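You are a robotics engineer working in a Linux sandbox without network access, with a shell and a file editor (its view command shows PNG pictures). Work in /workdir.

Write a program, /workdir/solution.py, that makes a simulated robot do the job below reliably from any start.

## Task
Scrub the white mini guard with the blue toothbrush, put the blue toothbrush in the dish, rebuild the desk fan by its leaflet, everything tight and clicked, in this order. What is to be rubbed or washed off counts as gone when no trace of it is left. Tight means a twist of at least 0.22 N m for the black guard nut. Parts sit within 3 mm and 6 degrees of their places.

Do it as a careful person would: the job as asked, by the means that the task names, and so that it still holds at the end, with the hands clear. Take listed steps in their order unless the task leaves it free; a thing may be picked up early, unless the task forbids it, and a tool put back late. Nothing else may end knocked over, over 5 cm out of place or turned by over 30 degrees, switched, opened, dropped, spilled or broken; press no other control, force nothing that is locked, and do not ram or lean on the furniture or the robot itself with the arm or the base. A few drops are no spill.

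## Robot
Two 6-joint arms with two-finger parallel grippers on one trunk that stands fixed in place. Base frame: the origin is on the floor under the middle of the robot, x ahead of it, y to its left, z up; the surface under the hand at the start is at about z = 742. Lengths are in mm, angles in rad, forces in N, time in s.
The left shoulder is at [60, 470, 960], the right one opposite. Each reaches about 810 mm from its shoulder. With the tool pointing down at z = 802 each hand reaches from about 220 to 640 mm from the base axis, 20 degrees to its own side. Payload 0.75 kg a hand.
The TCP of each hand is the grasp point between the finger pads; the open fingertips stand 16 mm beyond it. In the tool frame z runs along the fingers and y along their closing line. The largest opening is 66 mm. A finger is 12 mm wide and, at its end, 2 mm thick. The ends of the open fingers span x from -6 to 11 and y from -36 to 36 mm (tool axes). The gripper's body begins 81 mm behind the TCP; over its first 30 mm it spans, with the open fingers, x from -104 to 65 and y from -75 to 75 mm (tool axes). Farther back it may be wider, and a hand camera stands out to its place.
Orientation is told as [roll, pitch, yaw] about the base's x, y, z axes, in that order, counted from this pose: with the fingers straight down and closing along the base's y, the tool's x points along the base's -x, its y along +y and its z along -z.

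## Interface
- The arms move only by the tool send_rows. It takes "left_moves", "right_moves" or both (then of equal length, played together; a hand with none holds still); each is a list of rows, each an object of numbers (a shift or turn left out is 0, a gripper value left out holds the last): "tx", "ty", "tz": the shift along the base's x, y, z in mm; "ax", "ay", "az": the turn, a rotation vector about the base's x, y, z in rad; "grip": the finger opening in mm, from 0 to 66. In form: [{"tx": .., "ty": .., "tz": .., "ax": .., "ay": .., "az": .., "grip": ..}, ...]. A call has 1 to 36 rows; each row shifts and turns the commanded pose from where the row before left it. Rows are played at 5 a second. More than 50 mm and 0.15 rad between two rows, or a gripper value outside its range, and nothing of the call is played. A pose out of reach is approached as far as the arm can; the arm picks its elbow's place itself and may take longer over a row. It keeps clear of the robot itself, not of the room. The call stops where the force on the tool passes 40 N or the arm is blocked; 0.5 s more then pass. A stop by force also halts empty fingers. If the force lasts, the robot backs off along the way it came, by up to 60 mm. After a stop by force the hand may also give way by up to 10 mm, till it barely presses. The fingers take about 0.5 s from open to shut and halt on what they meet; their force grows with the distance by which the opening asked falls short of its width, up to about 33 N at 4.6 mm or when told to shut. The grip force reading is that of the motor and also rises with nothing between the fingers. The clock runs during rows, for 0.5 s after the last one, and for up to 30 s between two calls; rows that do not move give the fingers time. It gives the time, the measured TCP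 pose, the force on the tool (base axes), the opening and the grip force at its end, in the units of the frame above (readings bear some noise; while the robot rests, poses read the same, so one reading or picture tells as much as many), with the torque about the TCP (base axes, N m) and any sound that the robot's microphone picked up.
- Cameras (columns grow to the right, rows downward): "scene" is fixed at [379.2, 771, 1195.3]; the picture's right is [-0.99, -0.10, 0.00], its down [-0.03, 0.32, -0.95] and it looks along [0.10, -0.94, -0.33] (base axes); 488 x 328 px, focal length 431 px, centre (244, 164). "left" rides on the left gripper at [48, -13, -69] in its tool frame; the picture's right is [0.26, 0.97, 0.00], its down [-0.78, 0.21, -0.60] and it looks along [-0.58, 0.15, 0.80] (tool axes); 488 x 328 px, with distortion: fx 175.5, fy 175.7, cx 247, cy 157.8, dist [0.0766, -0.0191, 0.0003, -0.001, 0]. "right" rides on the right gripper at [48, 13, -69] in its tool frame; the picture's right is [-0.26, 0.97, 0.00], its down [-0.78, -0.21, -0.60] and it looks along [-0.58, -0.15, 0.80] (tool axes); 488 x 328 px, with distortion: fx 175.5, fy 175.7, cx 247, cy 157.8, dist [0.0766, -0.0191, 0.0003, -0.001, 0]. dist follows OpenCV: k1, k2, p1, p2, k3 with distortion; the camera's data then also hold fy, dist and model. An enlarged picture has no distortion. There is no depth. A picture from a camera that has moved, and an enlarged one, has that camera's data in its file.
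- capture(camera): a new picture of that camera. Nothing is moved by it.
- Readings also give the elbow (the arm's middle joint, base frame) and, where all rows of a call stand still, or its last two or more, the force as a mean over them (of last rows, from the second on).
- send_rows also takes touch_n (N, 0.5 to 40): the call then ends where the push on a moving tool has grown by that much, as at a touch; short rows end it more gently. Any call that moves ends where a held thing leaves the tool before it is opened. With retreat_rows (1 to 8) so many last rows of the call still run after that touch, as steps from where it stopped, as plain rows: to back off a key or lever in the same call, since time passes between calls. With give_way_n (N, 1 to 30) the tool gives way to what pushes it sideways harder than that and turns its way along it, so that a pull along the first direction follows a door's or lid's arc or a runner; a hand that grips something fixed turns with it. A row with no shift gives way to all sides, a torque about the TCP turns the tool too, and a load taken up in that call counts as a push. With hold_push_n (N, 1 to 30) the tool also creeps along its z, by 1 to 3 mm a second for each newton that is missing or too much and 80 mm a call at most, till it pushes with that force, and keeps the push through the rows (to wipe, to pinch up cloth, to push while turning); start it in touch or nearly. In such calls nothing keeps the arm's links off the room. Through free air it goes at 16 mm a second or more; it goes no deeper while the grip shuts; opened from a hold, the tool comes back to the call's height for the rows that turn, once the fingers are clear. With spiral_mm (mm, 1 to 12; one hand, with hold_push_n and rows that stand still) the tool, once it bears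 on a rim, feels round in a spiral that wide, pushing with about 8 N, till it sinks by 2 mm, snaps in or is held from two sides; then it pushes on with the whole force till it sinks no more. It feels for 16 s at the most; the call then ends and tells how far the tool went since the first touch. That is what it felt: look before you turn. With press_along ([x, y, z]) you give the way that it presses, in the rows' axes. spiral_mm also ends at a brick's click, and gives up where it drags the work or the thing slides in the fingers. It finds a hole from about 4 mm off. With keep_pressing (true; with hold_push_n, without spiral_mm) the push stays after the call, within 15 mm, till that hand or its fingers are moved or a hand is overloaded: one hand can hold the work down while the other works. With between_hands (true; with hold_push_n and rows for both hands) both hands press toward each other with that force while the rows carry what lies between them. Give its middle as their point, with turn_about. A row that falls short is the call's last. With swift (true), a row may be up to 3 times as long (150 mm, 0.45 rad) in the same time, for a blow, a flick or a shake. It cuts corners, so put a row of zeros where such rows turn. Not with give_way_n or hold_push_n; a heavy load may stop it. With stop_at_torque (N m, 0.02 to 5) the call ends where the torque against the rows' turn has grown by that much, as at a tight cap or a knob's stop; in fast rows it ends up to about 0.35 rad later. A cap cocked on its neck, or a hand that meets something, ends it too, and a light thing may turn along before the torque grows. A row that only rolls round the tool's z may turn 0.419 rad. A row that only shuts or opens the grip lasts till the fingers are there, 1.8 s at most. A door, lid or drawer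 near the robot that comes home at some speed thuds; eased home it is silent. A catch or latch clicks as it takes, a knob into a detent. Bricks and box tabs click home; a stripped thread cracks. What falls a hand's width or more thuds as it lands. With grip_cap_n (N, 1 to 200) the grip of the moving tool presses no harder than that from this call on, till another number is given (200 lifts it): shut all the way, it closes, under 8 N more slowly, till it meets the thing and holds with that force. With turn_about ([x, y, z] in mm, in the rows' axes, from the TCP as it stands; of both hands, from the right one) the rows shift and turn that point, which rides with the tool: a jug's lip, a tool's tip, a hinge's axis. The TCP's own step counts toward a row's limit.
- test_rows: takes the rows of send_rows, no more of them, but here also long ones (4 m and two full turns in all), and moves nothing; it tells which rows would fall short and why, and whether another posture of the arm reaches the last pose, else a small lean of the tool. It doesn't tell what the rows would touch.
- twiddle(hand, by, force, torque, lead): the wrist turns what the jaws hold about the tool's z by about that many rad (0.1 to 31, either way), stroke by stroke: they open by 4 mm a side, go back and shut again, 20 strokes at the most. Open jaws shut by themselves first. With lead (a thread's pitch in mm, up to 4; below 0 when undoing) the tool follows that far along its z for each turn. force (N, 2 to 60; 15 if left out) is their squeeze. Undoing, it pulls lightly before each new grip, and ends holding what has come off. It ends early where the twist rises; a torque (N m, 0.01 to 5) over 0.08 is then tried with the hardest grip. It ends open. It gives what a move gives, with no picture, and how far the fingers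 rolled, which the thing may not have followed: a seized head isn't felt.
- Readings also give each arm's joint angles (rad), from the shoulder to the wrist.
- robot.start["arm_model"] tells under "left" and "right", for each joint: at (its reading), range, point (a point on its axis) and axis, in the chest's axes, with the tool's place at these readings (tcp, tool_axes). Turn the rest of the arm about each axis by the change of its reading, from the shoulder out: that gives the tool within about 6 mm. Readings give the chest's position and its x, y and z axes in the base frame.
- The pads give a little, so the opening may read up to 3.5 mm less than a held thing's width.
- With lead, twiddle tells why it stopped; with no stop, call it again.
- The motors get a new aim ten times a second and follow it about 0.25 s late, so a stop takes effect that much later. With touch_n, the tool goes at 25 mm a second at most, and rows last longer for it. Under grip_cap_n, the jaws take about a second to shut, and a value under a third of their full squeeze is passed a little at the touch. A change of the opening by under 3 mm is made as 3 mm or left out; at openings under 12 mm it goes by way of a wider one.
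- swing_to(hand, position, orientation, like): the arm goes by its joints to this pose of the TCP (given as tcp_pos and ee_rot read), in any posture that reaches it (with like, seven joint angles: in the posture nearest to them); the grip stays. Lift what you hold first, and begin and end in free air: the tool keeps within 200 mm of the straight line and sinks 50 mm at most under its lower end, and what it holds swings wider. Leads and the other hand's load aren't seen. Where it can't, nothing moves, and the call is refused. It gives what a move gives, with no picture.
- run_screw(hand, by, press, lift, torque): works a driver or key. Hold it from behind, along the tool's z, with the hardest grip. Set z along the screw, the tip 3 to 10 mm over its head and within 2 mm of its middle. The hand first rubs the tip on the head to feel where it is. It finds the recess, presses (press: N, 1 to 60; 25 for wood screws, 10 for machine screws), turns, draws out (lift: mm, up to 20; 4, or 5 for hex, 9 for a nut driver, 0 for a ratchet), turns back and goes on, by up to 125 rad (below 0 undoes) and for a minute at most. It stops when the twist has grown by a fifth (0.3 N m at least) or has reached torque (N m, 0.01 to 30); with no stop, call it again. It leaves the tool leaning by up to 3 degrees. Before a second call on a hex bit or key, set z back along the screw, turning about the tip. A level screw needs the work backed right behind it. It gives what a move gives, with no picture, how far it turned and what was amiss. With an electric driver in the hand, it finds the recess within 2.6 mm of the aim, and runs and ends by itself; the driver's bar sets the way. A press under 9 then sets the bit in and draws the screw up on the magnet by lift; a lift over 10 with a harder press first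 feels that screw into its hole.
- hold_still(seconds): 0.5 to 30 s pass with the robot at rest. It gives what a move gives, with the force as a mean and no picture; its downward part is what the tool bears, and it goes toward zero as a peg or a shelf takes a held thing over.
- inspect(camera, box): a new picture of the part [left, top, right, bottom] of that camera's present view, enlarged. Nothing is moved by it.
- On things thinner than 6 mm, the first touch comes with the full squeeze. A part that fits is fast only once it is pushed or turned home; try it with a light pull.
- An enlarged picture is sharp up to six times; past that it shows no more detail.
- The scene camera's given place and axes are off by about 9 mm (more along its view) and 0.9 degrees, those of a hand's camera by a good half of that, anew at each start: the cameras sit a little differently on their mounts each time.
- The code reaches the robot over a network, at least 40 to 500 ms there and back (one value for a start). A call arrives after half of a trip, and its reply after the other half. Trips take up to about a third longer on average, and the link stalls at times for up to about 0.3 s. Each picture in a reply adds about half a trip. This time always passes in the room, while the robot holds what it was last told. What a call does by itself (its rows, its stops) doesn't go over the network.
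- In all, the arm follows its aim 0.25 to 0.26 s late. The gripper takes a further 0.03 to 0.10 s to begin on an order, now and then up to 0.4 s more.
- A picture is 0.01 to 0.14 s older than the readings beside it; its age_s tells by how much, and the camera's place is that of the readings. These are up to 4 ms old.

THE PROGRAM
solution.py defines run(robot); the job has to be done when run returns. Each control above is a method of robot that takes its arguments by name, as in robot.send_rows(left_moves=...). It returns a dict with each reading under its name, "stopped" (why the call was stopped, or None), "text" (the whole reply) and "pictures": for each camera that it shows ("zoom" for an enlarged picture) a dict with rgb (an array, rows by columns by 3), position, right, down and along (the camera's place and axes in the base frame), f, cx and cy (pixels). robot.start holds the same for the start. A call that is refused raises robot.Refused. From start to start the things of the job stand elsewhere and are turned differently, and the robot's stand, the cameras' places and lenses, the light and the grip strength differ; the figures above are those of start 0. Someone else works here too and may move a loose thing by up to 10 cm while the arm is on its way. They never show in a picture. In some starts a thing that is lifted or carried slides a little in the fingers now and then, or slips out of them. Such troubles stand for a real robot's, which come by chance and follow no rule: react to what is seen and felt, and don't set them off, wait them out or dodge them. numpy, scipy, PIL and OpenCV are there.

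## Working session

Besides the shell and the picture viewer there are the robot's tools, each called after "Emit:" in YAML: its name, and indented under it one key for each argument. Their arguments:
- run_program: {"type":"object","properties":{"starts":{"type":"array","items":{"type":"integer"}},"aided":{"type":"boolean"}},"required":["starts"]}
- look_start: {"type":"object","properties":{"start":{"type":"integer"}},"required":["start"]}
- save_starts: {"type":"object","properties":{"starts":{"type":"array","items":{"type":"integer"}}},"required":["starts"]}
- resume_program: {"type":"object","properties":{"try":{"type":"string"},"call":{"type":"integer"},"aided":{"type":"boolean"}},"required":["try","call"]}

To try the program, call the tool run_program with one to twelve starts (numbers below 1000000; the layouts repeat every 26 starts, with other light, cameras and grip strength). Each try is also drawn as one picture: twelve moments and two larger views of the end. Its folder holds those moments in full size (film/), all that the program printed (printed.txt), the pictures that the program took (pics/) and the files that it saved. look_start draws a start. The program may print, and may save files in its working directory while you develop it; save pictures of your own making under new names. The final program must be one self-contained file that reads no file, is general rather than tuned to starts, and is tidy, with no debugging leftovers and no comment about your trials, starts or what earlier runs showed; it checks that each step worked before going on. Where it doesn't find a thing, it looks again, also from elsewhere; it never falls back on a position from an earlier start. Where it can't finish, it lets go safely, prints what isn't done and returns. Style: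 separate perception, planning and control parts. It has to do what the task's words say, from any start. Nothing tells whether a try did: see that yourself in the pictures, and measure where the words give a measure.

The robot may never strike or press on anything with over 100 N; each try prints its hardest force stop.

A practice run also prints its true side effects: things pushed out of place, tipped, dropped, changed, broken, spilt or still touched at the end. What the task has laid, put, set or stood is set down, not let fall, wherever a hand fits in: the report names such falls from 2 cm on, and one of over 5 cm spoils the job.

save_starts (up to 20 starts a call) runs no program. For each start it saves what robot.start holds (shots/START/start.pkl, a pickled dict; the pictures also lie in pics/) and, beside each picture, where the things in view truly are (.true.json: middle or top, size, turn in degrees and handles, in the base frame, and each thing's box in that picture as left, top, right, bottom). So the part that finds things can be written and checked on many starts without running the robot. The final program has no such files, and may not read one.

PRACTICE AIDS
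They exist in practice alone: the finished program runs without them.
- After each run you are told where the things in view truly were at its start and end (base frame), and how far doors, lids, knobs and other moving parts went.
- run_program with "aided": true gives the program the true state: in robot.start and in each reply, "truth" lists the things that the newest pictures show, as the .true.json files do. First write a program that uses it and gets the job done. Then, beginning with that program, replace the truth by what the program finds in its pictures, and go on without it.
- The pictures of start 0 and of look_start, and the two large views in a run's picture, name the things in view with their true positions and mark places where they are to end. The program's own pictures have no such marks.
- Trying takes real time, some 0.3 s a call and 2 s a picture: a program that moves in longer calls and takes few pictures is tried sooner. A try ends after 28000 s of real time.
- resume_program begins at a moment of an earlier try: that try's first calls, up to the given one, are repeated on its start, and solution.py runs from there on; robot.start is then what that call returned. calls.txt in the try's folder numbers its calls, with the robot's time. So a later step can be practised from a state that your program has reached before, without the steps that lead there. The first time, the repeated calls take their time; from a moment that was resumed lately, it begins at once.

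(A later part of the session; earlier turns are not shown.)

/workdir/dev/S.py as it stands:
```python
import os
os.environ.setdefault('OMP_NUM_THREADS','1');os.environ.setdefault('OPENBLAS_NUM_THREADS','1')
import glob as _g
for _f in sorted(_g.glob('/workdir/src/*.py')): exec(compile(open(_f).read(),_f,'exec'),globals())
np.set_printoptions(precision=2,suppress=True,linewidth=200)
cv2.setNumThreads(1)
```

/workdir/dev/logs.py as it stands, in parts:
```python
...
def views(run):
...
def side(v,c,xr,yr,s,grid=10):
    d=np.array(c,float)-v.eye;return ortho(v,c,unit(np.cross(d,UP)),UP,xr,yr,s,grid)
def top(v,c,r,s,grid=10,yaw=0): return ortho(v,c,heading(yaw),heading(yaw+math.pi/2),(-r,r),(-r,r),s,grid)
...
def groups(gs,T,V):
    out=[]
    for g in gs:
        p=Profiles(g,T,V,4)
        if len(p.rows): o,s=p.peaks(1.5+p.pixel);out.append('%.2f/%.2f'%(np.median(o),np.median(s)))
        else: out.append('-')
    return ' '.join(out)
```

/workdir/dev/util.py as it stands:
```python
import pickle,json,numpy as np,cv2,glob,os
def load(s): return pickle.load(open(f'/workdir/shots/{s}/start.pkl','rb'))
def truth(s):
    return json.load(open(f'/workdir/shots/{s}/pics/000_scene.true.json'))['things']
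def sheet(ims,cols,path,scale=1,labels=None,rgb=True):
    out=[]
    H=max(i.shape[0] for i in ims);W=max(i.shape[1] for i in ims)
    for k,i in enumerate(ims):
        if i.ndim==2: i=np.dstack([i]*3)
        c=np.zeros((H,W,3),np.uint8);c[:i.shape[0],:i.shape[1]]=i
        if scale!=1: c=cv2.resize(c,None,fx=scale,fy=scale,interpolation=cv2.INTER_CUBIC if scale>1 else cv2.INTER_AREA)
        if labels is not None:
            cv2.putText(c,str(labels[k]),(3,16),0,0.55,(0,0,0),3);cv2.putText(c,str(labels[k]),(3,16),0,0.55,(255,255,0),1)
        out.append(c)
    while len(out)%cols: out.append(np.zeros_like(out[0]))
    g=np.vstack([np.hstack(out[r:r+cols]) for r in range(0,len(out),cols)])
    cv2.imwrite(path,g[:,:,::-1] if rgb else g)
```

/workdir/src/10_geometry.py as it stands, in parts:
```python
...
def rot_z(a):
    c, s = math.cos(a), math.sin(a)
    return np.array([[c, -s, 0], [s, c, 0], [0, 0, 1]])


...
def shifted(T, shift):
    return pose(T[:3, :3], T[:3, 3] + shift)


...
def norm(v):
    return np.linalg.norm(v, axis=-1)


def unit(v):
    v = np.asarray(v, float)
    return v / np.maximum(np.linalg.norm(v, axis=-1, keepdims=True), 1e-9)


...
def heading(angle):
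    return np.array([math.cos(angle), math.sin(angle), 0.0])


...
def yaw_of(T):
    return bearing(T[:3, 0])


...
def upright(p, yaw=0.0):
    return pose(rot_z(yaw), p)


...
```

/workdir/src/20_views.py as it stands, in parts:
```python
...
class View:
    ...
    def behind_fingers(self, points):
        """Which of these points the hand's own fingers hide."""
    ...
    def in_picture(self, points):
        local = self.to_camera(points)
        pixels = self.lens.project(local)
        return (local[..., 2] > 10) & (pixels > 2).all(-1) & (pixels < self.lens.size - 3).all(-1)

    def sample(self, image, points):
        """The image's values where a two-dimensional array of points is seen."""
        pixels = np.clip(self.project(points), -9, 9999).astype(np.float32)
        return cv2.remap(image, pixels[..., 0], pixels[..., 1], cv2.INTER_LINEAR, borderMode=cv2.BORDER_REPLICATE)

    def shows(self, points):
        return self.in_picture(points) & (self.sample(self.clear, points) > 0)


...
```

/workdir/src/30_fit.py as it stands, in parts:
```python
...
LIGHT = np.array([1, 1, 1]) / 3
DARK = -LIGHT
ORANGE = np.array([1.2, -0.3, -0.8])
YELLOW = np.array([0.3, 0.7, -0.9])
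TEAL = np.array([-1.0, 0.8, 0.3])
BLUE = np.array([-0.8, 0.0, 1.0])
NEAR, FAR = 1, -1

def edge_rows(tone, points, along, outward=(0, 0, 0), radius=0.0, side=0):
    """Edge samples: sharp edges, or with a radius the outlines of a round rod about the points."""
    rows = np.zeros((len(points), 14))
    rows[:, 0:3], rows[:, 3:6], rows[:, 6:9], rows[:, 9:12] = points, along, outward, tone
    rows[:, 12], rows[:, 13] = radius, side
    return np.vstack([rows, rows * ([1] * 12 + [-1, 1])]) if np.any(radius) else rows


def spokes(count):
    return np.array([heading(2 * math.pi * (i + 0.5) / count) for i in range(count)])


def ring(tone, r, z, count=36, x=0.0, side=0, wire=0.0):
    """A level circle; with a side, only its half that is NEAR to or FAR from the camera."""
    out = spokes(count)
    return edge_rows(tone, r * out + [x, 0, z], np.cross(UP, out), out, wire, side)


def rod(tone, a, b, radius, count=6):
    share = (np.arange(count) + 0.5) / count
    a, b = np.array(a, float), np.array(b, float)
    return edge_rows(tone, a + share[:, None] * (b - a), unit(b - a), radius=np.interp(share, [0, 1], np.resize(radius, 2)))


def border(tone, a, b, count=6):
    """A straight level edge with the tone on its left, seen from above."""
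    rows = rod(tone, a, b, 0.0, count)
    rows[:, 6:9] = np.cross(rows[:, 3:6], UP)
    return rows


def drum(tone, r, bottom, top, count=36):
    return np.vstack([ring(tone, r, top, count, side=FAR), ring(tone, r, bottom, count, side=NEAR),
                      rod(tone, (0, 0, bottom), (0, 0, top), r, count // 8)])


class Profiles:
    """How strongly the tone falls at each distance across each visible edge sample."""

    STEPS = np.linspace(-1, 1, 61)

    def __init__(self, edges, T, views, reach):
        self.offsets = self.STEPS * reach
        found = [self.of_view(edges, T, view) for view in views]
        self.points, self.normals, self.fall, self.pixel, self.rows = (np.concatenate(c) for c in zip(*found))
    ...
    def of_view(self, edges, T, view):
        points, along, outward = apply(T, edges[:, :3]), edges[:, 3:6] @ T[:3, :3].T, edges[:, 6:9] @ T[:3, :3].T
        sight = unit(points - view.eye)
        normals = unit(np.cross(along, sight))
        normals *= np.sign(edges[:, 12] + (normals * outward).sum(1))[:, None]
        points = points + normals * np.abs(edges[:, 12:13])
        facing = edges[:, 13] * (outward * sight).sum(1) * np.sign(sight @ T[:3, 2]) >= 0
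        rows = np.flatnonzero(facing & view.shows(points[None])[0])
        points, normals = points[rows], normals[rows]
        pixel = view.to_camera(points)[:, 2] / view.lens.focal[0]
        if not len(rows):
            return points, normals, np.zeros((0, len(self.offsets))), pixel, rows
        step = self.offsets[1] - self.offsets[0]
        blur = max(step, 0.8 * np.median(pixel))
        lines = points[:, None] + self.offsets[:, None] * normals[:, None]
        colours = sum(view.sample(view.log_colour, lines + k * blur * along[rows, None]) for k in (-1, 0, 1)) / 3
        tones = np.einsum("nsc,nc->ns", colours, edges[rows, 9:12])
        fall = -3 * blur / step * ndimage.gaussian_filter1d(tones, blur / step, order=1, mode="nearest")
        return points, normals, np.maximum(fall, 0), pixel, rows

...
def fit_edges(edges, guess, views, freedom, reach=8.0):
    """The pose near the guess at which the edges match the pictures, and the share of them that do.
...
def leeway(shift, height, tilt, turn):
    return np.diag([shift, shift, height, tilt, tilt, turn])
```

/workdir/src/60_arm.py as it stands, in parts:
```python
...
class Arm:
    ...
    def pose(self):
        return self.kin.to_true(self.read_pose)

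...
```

View /workdir/v/a.png

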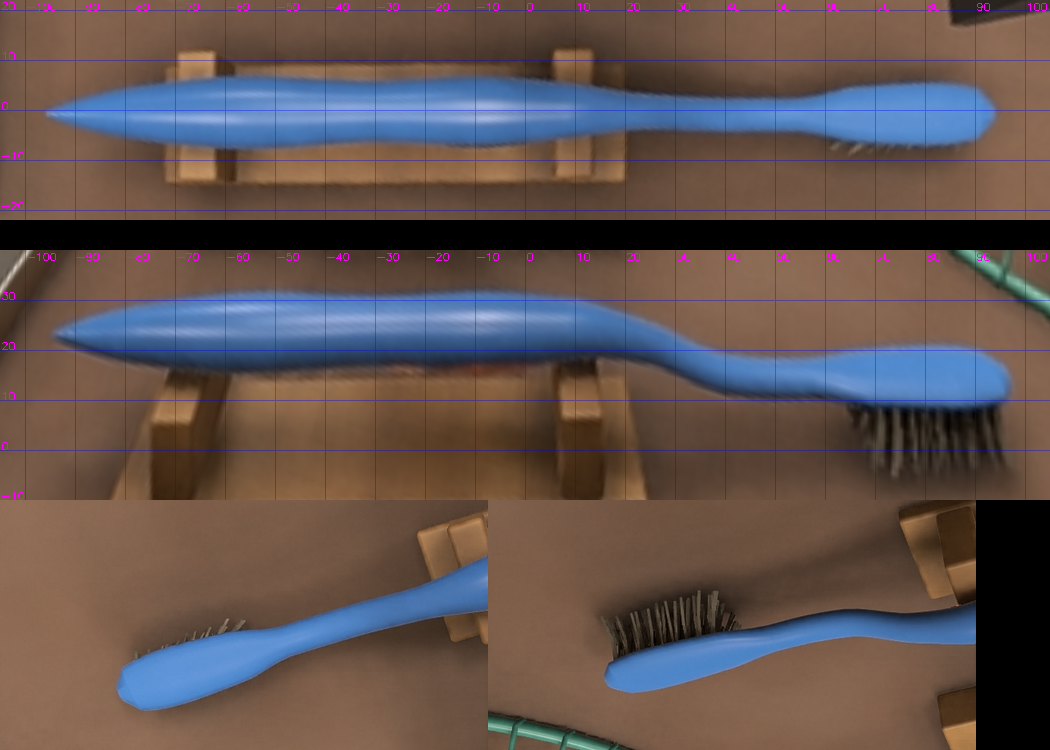

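```bash
cd /workdir
python3 - <<'E'
s=open('src/30_fit.py').read()
i=s.index("def edge_rows");j=s.index("class Profiles")
s=s[:i]+'''def edge_rows(tone, points, along, outward=(0, 0, 0), radius=0.0, side=0):
    """Samples of an edge that is sharp, or rounded about the points by a radius."""
    rows = np.zeros((len(points), 15))
    rows[:, 0:3], rows[:, 3:6], rows[:, 6:9], rows[:, 9:12] = points, along, outward, tone
    rows[:, 12], rows[:, 13] = radius, side
    return rows


def both_outlines(rows):
    return np.vstack([rows + np.eye(15)[14] * flank for flank in (2, -2)])


def spokes(count):
    return np.array([heading(2 * math.pi * (i + 0.5) / count) for i in range(count)])


def ring(tone, r, z, count=36, x=0.0, y=0.0, side=0, wire=0.0):
    """A level circle; with a side, only its half that is NEAR to or FAR from the camera."""
    out = spokes(count)
    rows = edge_rows(tone, r * out + [x, y, z], np.cross(UP, out), out, wire, side)
    return both_outlines(rows) if wire else rows


def spaced(a, b, count):
    return np.linspace(a, b, 2 * count + 1)[1::2]


def rod(tone, a, b, radius, count=6):
    return both_outlines(edge_rows(tone, spaced(a, b, count), unit(np.subtract(b, a)), radius=radius))


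def flanks(tone, corners, spacing, radius=0.0):
    """Edges through these corners and through their mirror images in y = 0, the tone between them."""
    rows = []
    for mirror in (1, -1):
        line = np.array(corners, float) * [1, mirror, 1] - [0, mirror * radius, 0]
        rows += [edge_rows(tone, spaced(a, b, math.ceil(norm(b - a) / spacing)), unit(b - a),
                           mirror * unit(np.cross(UP, b - a)), radius) for a, b in zip(line, line[1:])]
    return np.vstack(rows)


def drum(tone, r, bottom, top, count=36):
    return np.vstack([ring(tone, r, top, count, side=FAR), ring(tone, r, bottom, count, side=NEAR),
                      rod(tone, (0, 0, bottom), (0, 0, top), r, count // 8)])


'''+s[j:]
s=s.replace("np.sign(edges[:, 12] + (normals","np.sign(edges[:, 14] + (normals").replace("np.abs(edges[:, 12:13])","edges[:, 12:13]")
s=s.replace("facing & view.shows(points[None])[0]","facing & view.in_picture(points) & ~view.behind_fingers(points)")
open('src/30_fit.py','w').write(s)
E
cat > src/32_find.py <<'E'
# ======================================================================
# Perception: finding parts on the bench
# ======================================================================

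def marks(tone, contrast, z, inside, outside):
    """Pairs of places at a height z, the tone being higher by the contrast at the first of each."""
    inside, outside = np.broadcast_arrays(np.array(inside, float)[..., :2], np.array(outside, float)[..., :2])
    return [(tuple(tone / contrast), z, a, b) for a, b in zip(inside, outside)]


def halo(tone, contrast, z, inside, outside, count=12):
    return marks(tone, contrast, z, inside * spokes(count), outside * spokes(count))


def stripe(tone, contrast, z, xs, inside, outside):
    return marks(tone, contrast, z, [(x, s * inside) for x in xs for s in (1, -1)],
                 [(x, s * outside) for x in xs for s in (1, -1)])


class Mosaic:
    """An area seen from straight above: for each height, the median of several views."""

    CELL = 2.5

    def __init__(self, views, low, high, floor):
        self.views, self.floor = views, floor
        self.grid = np.stack(np.meshgrid(*(np.arange(a, b, self.CELL) for a, b in zip(low, high)), [0.0],
                                         indexing="ij"), -1)[:, :, 0]
        self.levels = {}
        self.gains = np.zeros((len(views), 1, 1, 3), np.float32)
        sparse_stack = self.stack(self.grid[::4, ::4] + floor * UP)
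        for _ in range(3):
            excess = sparse_stack - self.gains - self.median(sparse_stack - self.gains)
            self.gains[:, 0, 0] += np.nan_to_num(self.median(excess.reshape(len(views), -1, 3).swapaxes(0, 1)))

    @staticmethod
    def median(stack):
        ordered, count = np.sort(stack, 0), np.isfinite(stack).sum(0, keepdims=True)
        return (np.take_along_axis(ordered, count // 2, 0) + np.take_along_axis(ordered, (count - 1) // 2, 0))[0] / 2

    def stack(self, points):
        return np.array([np.where((view.shows(points) & (unit(view.eye - points)[..., 2] > 0.5))[..., None],
                                  view.sample(view.log_colour, points), np.nan) for view in self.views])

    def level(self, z):
        if z not in self.levels:
            self.levels[z] = self.median(self.stack(self.grid + (self.floor + z) * UP) - self.gains)
        return self.levels[z]

    def matches(self, pattern, yaws, count):
        """The best places for a pattern of marks, as (score, pose)."""
        rim = int(max(norm(p) for mark in pattern for p in mark[2:]) / self.CELL) + 2
        tones = {(tone, z): np.pad(self.level(z) @ np.float32(tone), rim, constant_values=np.nan)
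                 for tone, z in {mark[:2] for mark in pattern}}
        rows, columns = self.grid.shape[:2]
        scores = np.zeros((len(yaws), rows, columns), np.float32)
        for score, yaw in zip(scores, yaws):
            for tone, z, *places in pattern:
                (i, j), (k, m) = np.rint(np.array(places) @ rot_z(yaw)[:2, :2].T / self.CELL).astype(int) + rim
                contrast = tones[tone, z][i:i + rows, j:j + columns] - tones[tone, z][k:k + rows, m:m + columns]
                score += np.clip(cv2.patchNaNs(contrast, 0), -0.5, 1) / len(pattern)
        scores = ndimage.gaussian_filter(scores, 0.6, mode=("wrap", "nearest", "nearest"))
        best, found = scores.max(0), []
        for _ in range(count):
            i, j = np.unravel_index(best.argmax(), best.shape)
            found.append((float(best[i, j]), upright(self.grid[i, j] + self.floor * UP, yaws[scores[:, i, j].argmax()])))
            best[norm(self.grid - self.grid[i, j]) < 18] = -1
        return found


E
cat > dev/an17.py <<'E'
from logs import *
import time
PM=(1,-1)
P=dict(
 motor=([ring(LIGHT,41.4,0,60,side=FAR),ring(LIGHT,41.4,0,40,side=NEAR),rod(DARK,(0,0,21),(0,0,30),3,4),np.vstack([ring(LIGHT,2.8,-83,6,46*a,46*b) for a in PM for b in PM]),np.vstack([rod(DARK,(27*a,0,1),(27*a,0,6),2.5,2) for a in PM])],
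   halo(LIGHT,.6,95,36,48,16)+stripe(LIGHT,.5,38,(62,70,78),3,22),2*math.pi,80,95),
 white=([ring(LIGHT,37,2,48),ring(DARK,13,2,16),ring(LIGHT,100,36,48,wire=2.1),ring(LIGHT,74,6,30,wire=1.2),np.vstack([flanks(LIGHT,[(x,9,38),(x+15,9,38)],3) for x in(103,-118)]),np.vstack([rod(DARK,(113*s,0,38),(113*s,0,46),3,4) for s in PM]),np.vstack([ring(DARK,3.5,2,8,27*s) for s in PM])],
   halo(LIGHT,.5,3,31,44,10)+halo(LIGHT,.4,3,19,5,6)+stripe(LIGHT,.4,38,(-119,-108,108,119),5,17),math.pi,115,0),
 teal=([ring(-TEAL,14.3,46,30),ring(TEAL,100.3,2,48,wire=2.4),ring(TEAL,74,25,30,wire=1.2),np.vstack([r for x in(-113,113) for r in (ring(TEAL,9,4,16,x=x,side=FAR),ring(TEAL,9,0,16,x=x,side=NEAR),ring(-TEAL,4.1,4,16,x=x,side=NEAR))])],
   halo(TEAL,.5,3,100,109,16)+stripe(TEAL,.5,3,(-118,-109,109,118),4,17),math.pi,115,0),
 imp=([ring(LIGHT,18,40,36,side=NEAR),ring(DARK,15.8,40,36),ring(LIGHT,10.1,40,24),ring(DARK,3.3,40,12)],
   halo(YELLOW,.6,20,66,84,24)+halo(YELLOW,.6,38,10,100,8),0,1,0),
 nut=([drum(DARK,21,0,14)],halo(DARK,.5,11,16,28),0,1,0),
 cap=([drum(ORANGE,7.9,0,15)],halo(ORANGE,.7,11,3,18),0,1,0),
 brush=([flanks(BLUE,[(-92,2,23.5),(-80,4.7,24),(-68,6.2,24),(-54,7,24),(-31,6.2,24),(-8,7,24),(12,5,24)],7,2),flanks(BLUE,[(12,5,24),(24,3.7,21),(38,3.3,15),(56,3.4,14)],6,2),flanks(BLUE,[(56,3.4,14),(68,5.6,14),(86,6,14),(91,4.5,14),(93,2,14)],4,2)],
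   stripe(BLUE,.9,20,(-80,-60,-40,-20,0),3,14)+stripe(BLUE,.9,11,(45,68,84),1.5,14)+marks(BLUE,.9,20,[(-82,0),(84,0)],[(-106,0),(108,0)])+marks(BLUE,.7,20,[(-42,5),(-42,-5)],[(42,6),(42,-6)]),2*math.pi,95,0),
 dish=([flanks(LIGHT,[(-104,0,4),(-104,18,4)],5),flanks(LIGHT,[(104,18,4),(104,0,4)],5),flanks(LIGHT,[(-100,22,4),(100,22,4)],12),np.vstack([rod(LIGHT,(-100,28*s,12),(100,28*s,12),1,10) for s in PM]),np.vstack([rod(LIGHT,(111*s,-20,12),(111*s,20,12),1,4) for s in PM])],
   stripe(LIGHT,.4,3,(-90,-45,0,45,90),17,35)+marks(LIGHT,.4,3,[(99*a,10*b) for a in PM for b in PM],[(119*a,10*b) for a in PM for b in PM]),math.pi,110,0))
ims=[]
for s in (4,5,6,10):
    V,K,L=views(f'015_start{s}');t=time.time();m=Mosaic(V[0::2],(200,-480),(860,480),742);Z=V[1::2];print('start',s)
    for n,(gs,mk,per,r,z) in P.items():
        f=m.matches(mk,np.arange(0,per,6/r) if per else [0],3);T=shifted(f[0][1],[0,0,z]);E=np.vstack(gs)
        g=fit_edges(E,T,Z,leeway(3,2,.005,.04))
        print(' ',n,[round(a,2) for a,_ in f],T[:2,3],round(math.degrees(yaw_of(T))),'->',g.pose[:3,3].round(1),round(math.degrees(yaw_of(g.pose)),1),round(g.share,2),groups(gs,g.pose,Z) if s in(4,10) else '')
    print(time.time()-t)
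E
cd dev; python3 an17.py
```

```text
start 4
  motor [0.97, 0.51, 0.49] [442.5 -50. ] 0 -> [443.  -48.8 838.3] -0.8 0.83 0.10/0.60 0.36/0.51 -0.13/0.29 -0.11/0.19 -0.10/0.34
  white [0.85, 0.46, 0.44] [432.5 222.5] 179 -> [432.4 222.4 744.1] 178.3 0.87 0.40/0.52 -0.50/0.56 0.02/0.51 0.52/0.44 0.02/0.32 -0.27/0.36 -0.30/0.52
  teal [0.64, 0.24, 0.24] [662.5 -62.5] 90 -> [661.1 -63.2 744.2] 88.5 0.6 0.16/0.29 0.79/0.31 1.74/0.22 -0.58/0.36
  imp [0.71, 0.54, 0.51] [655. 185.] 0 -> [656.3 184.6 744.3] 0.0 0.76 0.93/0.32 -0.73/0.58 0.05/0.63 -0.71/0.30
  nut [0.93, 0.75, 0.58] [605.  327.5] 0 -> [609.8 329.8 745.7] 0.0 0.71 -1.00/0.51
  cap [1.0, 1.0, 0.92] [372.5 400. ] 0 -> [371.5 398.9 747. ] 0.0 0.52 -0.63/0.47
  brush [0.87, 0.69, 0.68] [ 527.5 -202.5] -2 -> [ 525.2 -204.4  744.9] -2.1 0.8 0.58/0.68 0.70/0.67 1.01/0.69
  dish [1.0, 0.7, 0.67] [322.5 -72.5] 91 -> [322.9 -72.6 743.1] 89.5 0.47 3.07/0.25 2.59/0.28 2.32/0.51 0.57/0.39 0.69/0.43
9.337639570236206
start 5
  motor [1.0, 0.54, 0.53] [ 447.5 -197.5] 0 -> [ 447.5 -196.5  837.3] -0.5 0.77 
  white [0.81, 0.49, 0.39] [435.   82.5] 167 -> [433.7  83.8 743.3] 168.6 0.95 
  teal [0.72, 0.28, 0.27] [ 677.5 -212.5] 90 -> [ 678.  -211.6  742.5] 90.1 0.55 
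  imp [0.71, 0.56, 0.52] [677.5  75. ] 0 -> [681.3  73.1 742.4] 0.0 0.76 
  nut [0.85, 0.75, 0.74] [ 525.  -157.5] 0 -> [ 528.5 -153.7  744.4] 0.0 0.47 
  cap [1.0, 1.0, 0.99] [317.5 352.5] 0 -> [318.  356.5 746.8] 0.0 0.6 
  brush [0.85, 0.7, 0.67] [ 490.  -347.5] 0 -> [ 489.9 -345.6  743.4] 1.9 0.68 
  dish [0.94, 0.68, 0.67] [ 327.5 -222.5] 91 -> [ 327.6 -221.5  743.6] 89.7 0.47 
8.209086656570435
start 6
  motor [0.94, 0.49, 0.48] [445. -95.] 0 -> [446.4 -95.7 837.4] 0.2 0.82 
  white [0.85, 0.5, 0.41] [400. 170.] 0 -> [398.8 171.2 742.5] 0.6 0.96 
  teal [0.63, 0.27, 0.26] [ 645. -100.] 3 -> [ 645.6 -101.   742.5] 3.9 0.64 
  imp [0.59, 0.48, 0.44] [647.5 117.5] 0 -> [648.4 114.9 741.8] 0.0 0.91 
  nut [0.9, 0.9, 0.74] [ 237.5 -242.5] 0 -> [ 236.6 -237.8  741.5] -0.0 0.35 
  cap [1.0, 1.0, 0.86] [317.5 350. ] 0 -> [317.5 349.3 746.8] -0.0 0.57 
  brush [0.88, 0.7, 0.68] [ 482.5 -235. ] 0 -> [ 480.7 -235.6  744.3] -0.2 0.82 
  dish [0.98, 0.63, 0.59] [ 325.  -122.5] 91 -> [ 326.8 -120.7  743.3] 89.9 0.54 
8.641321420669556
start 10
  motor [0.96, 0.54, 0.52] [ 445. -200.] 0 -> [ 446.7 -197.9  832.7] -0.3 0.77 -0.14/0.80 -0.13/0.54 0.24/0.30 -0.33/0.19 0.06/0.38
  white [0.8, 0.47, 0.44] [422.5  47.5] 3 -> [423.3  47.7 738.8] 2.9 0.95 0.34/0.65 -0.14/0.70 -0.14/0.66 0.47/0.58 0.21/0.49 -0.26/0.68 -0.40/0.86
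  teal [0.71, 0.3, 0.27] [ 672.5 -212.5] 90 -> [ 676.3 -212.9  738.1] 90.0 0.61 -0.10/0.40 0.80/0.33 1.57/0.25 -0.45/0.46
  imp [0.68, 0.56, 0.5] [662.5  67.5] 0 -> [667.7  65.4 737.2] -0.0 0.9 1.35/0.35 -0.32/1.12 -0.13/1.23 -0.28/1.09
  nut [0.93, 0.85, 0.74] [640.  192.5] 0 -> [648.8 189.1 737.6] 0.0 0.96 -0.47/0.69
  cap [1.0, 1.0, 1.0] [317.5 355. ] 0 -> [316.1 355.7 744.6] 0.0 0.65 -0.62/0.61
  brush [0.87, 0.72, 0.68] [ 490. -350.] 0 -> [ 491.4 -350.2  739.4] 0.8 0.83 0.19/0.85 0.27/0.84 0.74/0.80
  dish [0.98, 0.67, 0.63] [ 325. -225.] 91 -> [ 326.1 -218.7  741.4] 89.9 0.52 2.65/0.56 -0.08/1.07 2.32/0.61 0.03/0.53 0.69/0.41
8.599937200546265
```

```bash
cd /workdir && ls src
cat runs/020_start14/solution.py | head -30; cd dev; cat > an16.py <<'E'
from logs import *
Q={4:dict(cap=(455,88),nut=(609,313),imp=(700,170),brass=(371,399),mat=(560,100),wood=(395,-50),nsh=(580,330)),
5:dict(cap=(435,-102),nut=(528,-137),imp=(730,75),brass=(318,349),mat=(560,0),wood=(400,-197)),
6:dict(cap=(454,34),nut=(575,233),imp=(700,95),brass=(317,343),mat=(560,50),wood=(398,-96)),
10:dict(cap=(544,-243),nut=(648,173),imp=(620,60),brass=(316,349),mat=(560,0),wood=(398,-198),nsh=(620,192))}
for s in Q:
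    V,K,L=views(f'015_start{s}');m=Mosaic(V[0::2],(200,-480),(860,480),742);c=m.level(11)
    g=lambda p:c[int((p[0]-200)/2.5+.5),int((p[1]+480)/2.5+.5)]
    print(s,g(Q[s]['mat']),*[f'{n}{g(p)-g(Q[s]["mat"])}' for n,p in Q[s].items() if n!='mat'])
V,K,L=views('008');I=fit_edges(np.vstack([ring(DARK,15.8,40,36),ring(LIGHT,10.1,40,24)]),upright([628,33,743]),[V[68],V[69]],leeway(4,1,.002,.002)).pose[:3,3]
V2=views('022')[0];print([(i,v.name) for i,v in enumerate(V2)])
sheet([top(V[68],I+[0,0,20],85,2,20),side(V[36],I,(-85,85),(-50,80),2.5),side(V[62],I,(-85,85),(-50,80),2.5)]+[v.rgb for v in V2[:3]],3,'../v/a.png')
E
python3 an16.py
```

```text
00_head.py
10_geometry.py
20_views.py
30_fit.py
32_find.py
60_arm.py
import sys;sys.path.insert(0,'/workdir/dev')
from x import *
def roll(a,by,step,dz=0,**k):
    n=math.ceil(abs(by)/step);z=a.command[:3,2]
    rows=[dict(zip(('tx','ty','tz','ax','ay','az'),[*(z*dz/n),*(z*by/n)]))]*n
    r=a.link.call('send_rows',**{a.side+'_moves':rows},**k)
    a.command=a.read_pose if r['stopped'] else nudged(a.command,np.r_[z*dz,z*by]);return r
def run(robot):
  link,L,R=resume(robot,'008')
  try:
    M=upright([447.8,-193.3,837.55],.01)
    def nut(): zoom(link,L,apply(M,[0,0,20]),35);return [(t[3]['foot_top_z'][0],t[1]) for t in thing(link,'black guard nut',link.robot.log[-1][2])]
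    print(nut());z=15
    for i in range(10):
        grip(R,52);q=R.kin.joints(R.command)[5];roll(R,-2.8-q,.41)
        T=pose(tool_rotation(bearing(-R.pose[:3,0])),M[:3,3]+[0,0,z+7+16]);settle(R,T,1,3)
        link.call('send_rows',right_moves=[{'grip':0},{}],grip_cap_n=12)
        r=roll(R,5.6,.41,1.3,stop_at_torque=.15);print(i,r['time'],R.joints[5].round(2),(R.pose[:3,3]-T[:3,3]).round(1),R.opening,R.reading('moment')[2],r['stopped'],nut())
        z=max(2.5,nut()[0][0]-837)
        if r['stopped']: break
    ncall(link)
    grip(R,52);q=R.kin.joints(R.command)[5];roll(R,-1.8-q,.41)
    T=pose(tool_rotation(bearing(-R.pose[:3,0])),M[:3,3]+[0,0,z+7+16]);settle(R,T,1,3)
    link.call('send_rows',right_moves=[{'grip':0},{}],grip_cap_n=200)
    for i in range(22):
        r=roll(R,.04,.02);print('%.3f %.3f'%(R.joints[5],R.kin.joints(R.command)[5]-R.kin.joints(R.read_pose)[5]),R.reading('moment')[2],R.opening,nut(),extra(r))
  finally: link.robot.save()
4 [4.99 4.75 4.53] cap[0.54 0.42 0.26] nut[-0.61 -0.44 -0.28] imp[ 0.51  0.61 -0.09] brass[0.55 0.7  0.15] wood[ 0.14  0.12 -0.02] nsh[-0.14 -0.09 -0.06]
5 [5.02 4.78 4.55] cap[0.47 0.26 0.04] nut[-0.75 -0.59 -0.48] imp[ 0.55  0.62 -0.07] brass[ 0.1   0.1  -0.71] wood[ 0.1   0.05 -0.08]
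6 [5.05 4.86 4.68] cap[0.49 0.41 0.26] nut[-0.55 -0.41 -0.27] imp[0.49 0.67 0.14] brass[ 0.27  0.38 -0.03] wood[ 0.17  0.14 -0.  ]
10 [4.99 4.82 4.66] cap[ 0.51  0.29 -0.07] nut[-0.57 -0.47 -0.37] imp[ 0.55  0.59 -0.11] brass[ 0.33  0.32 -0.3 ] wood[ 0.14  0.11 -0.04] nsh[-0.62 -0.59 -0.55]
[(0, 'imp'), (1, 'imp'), (2, 'held'), (3, 'held'), (4, 'white'), (5, 'held')]
```

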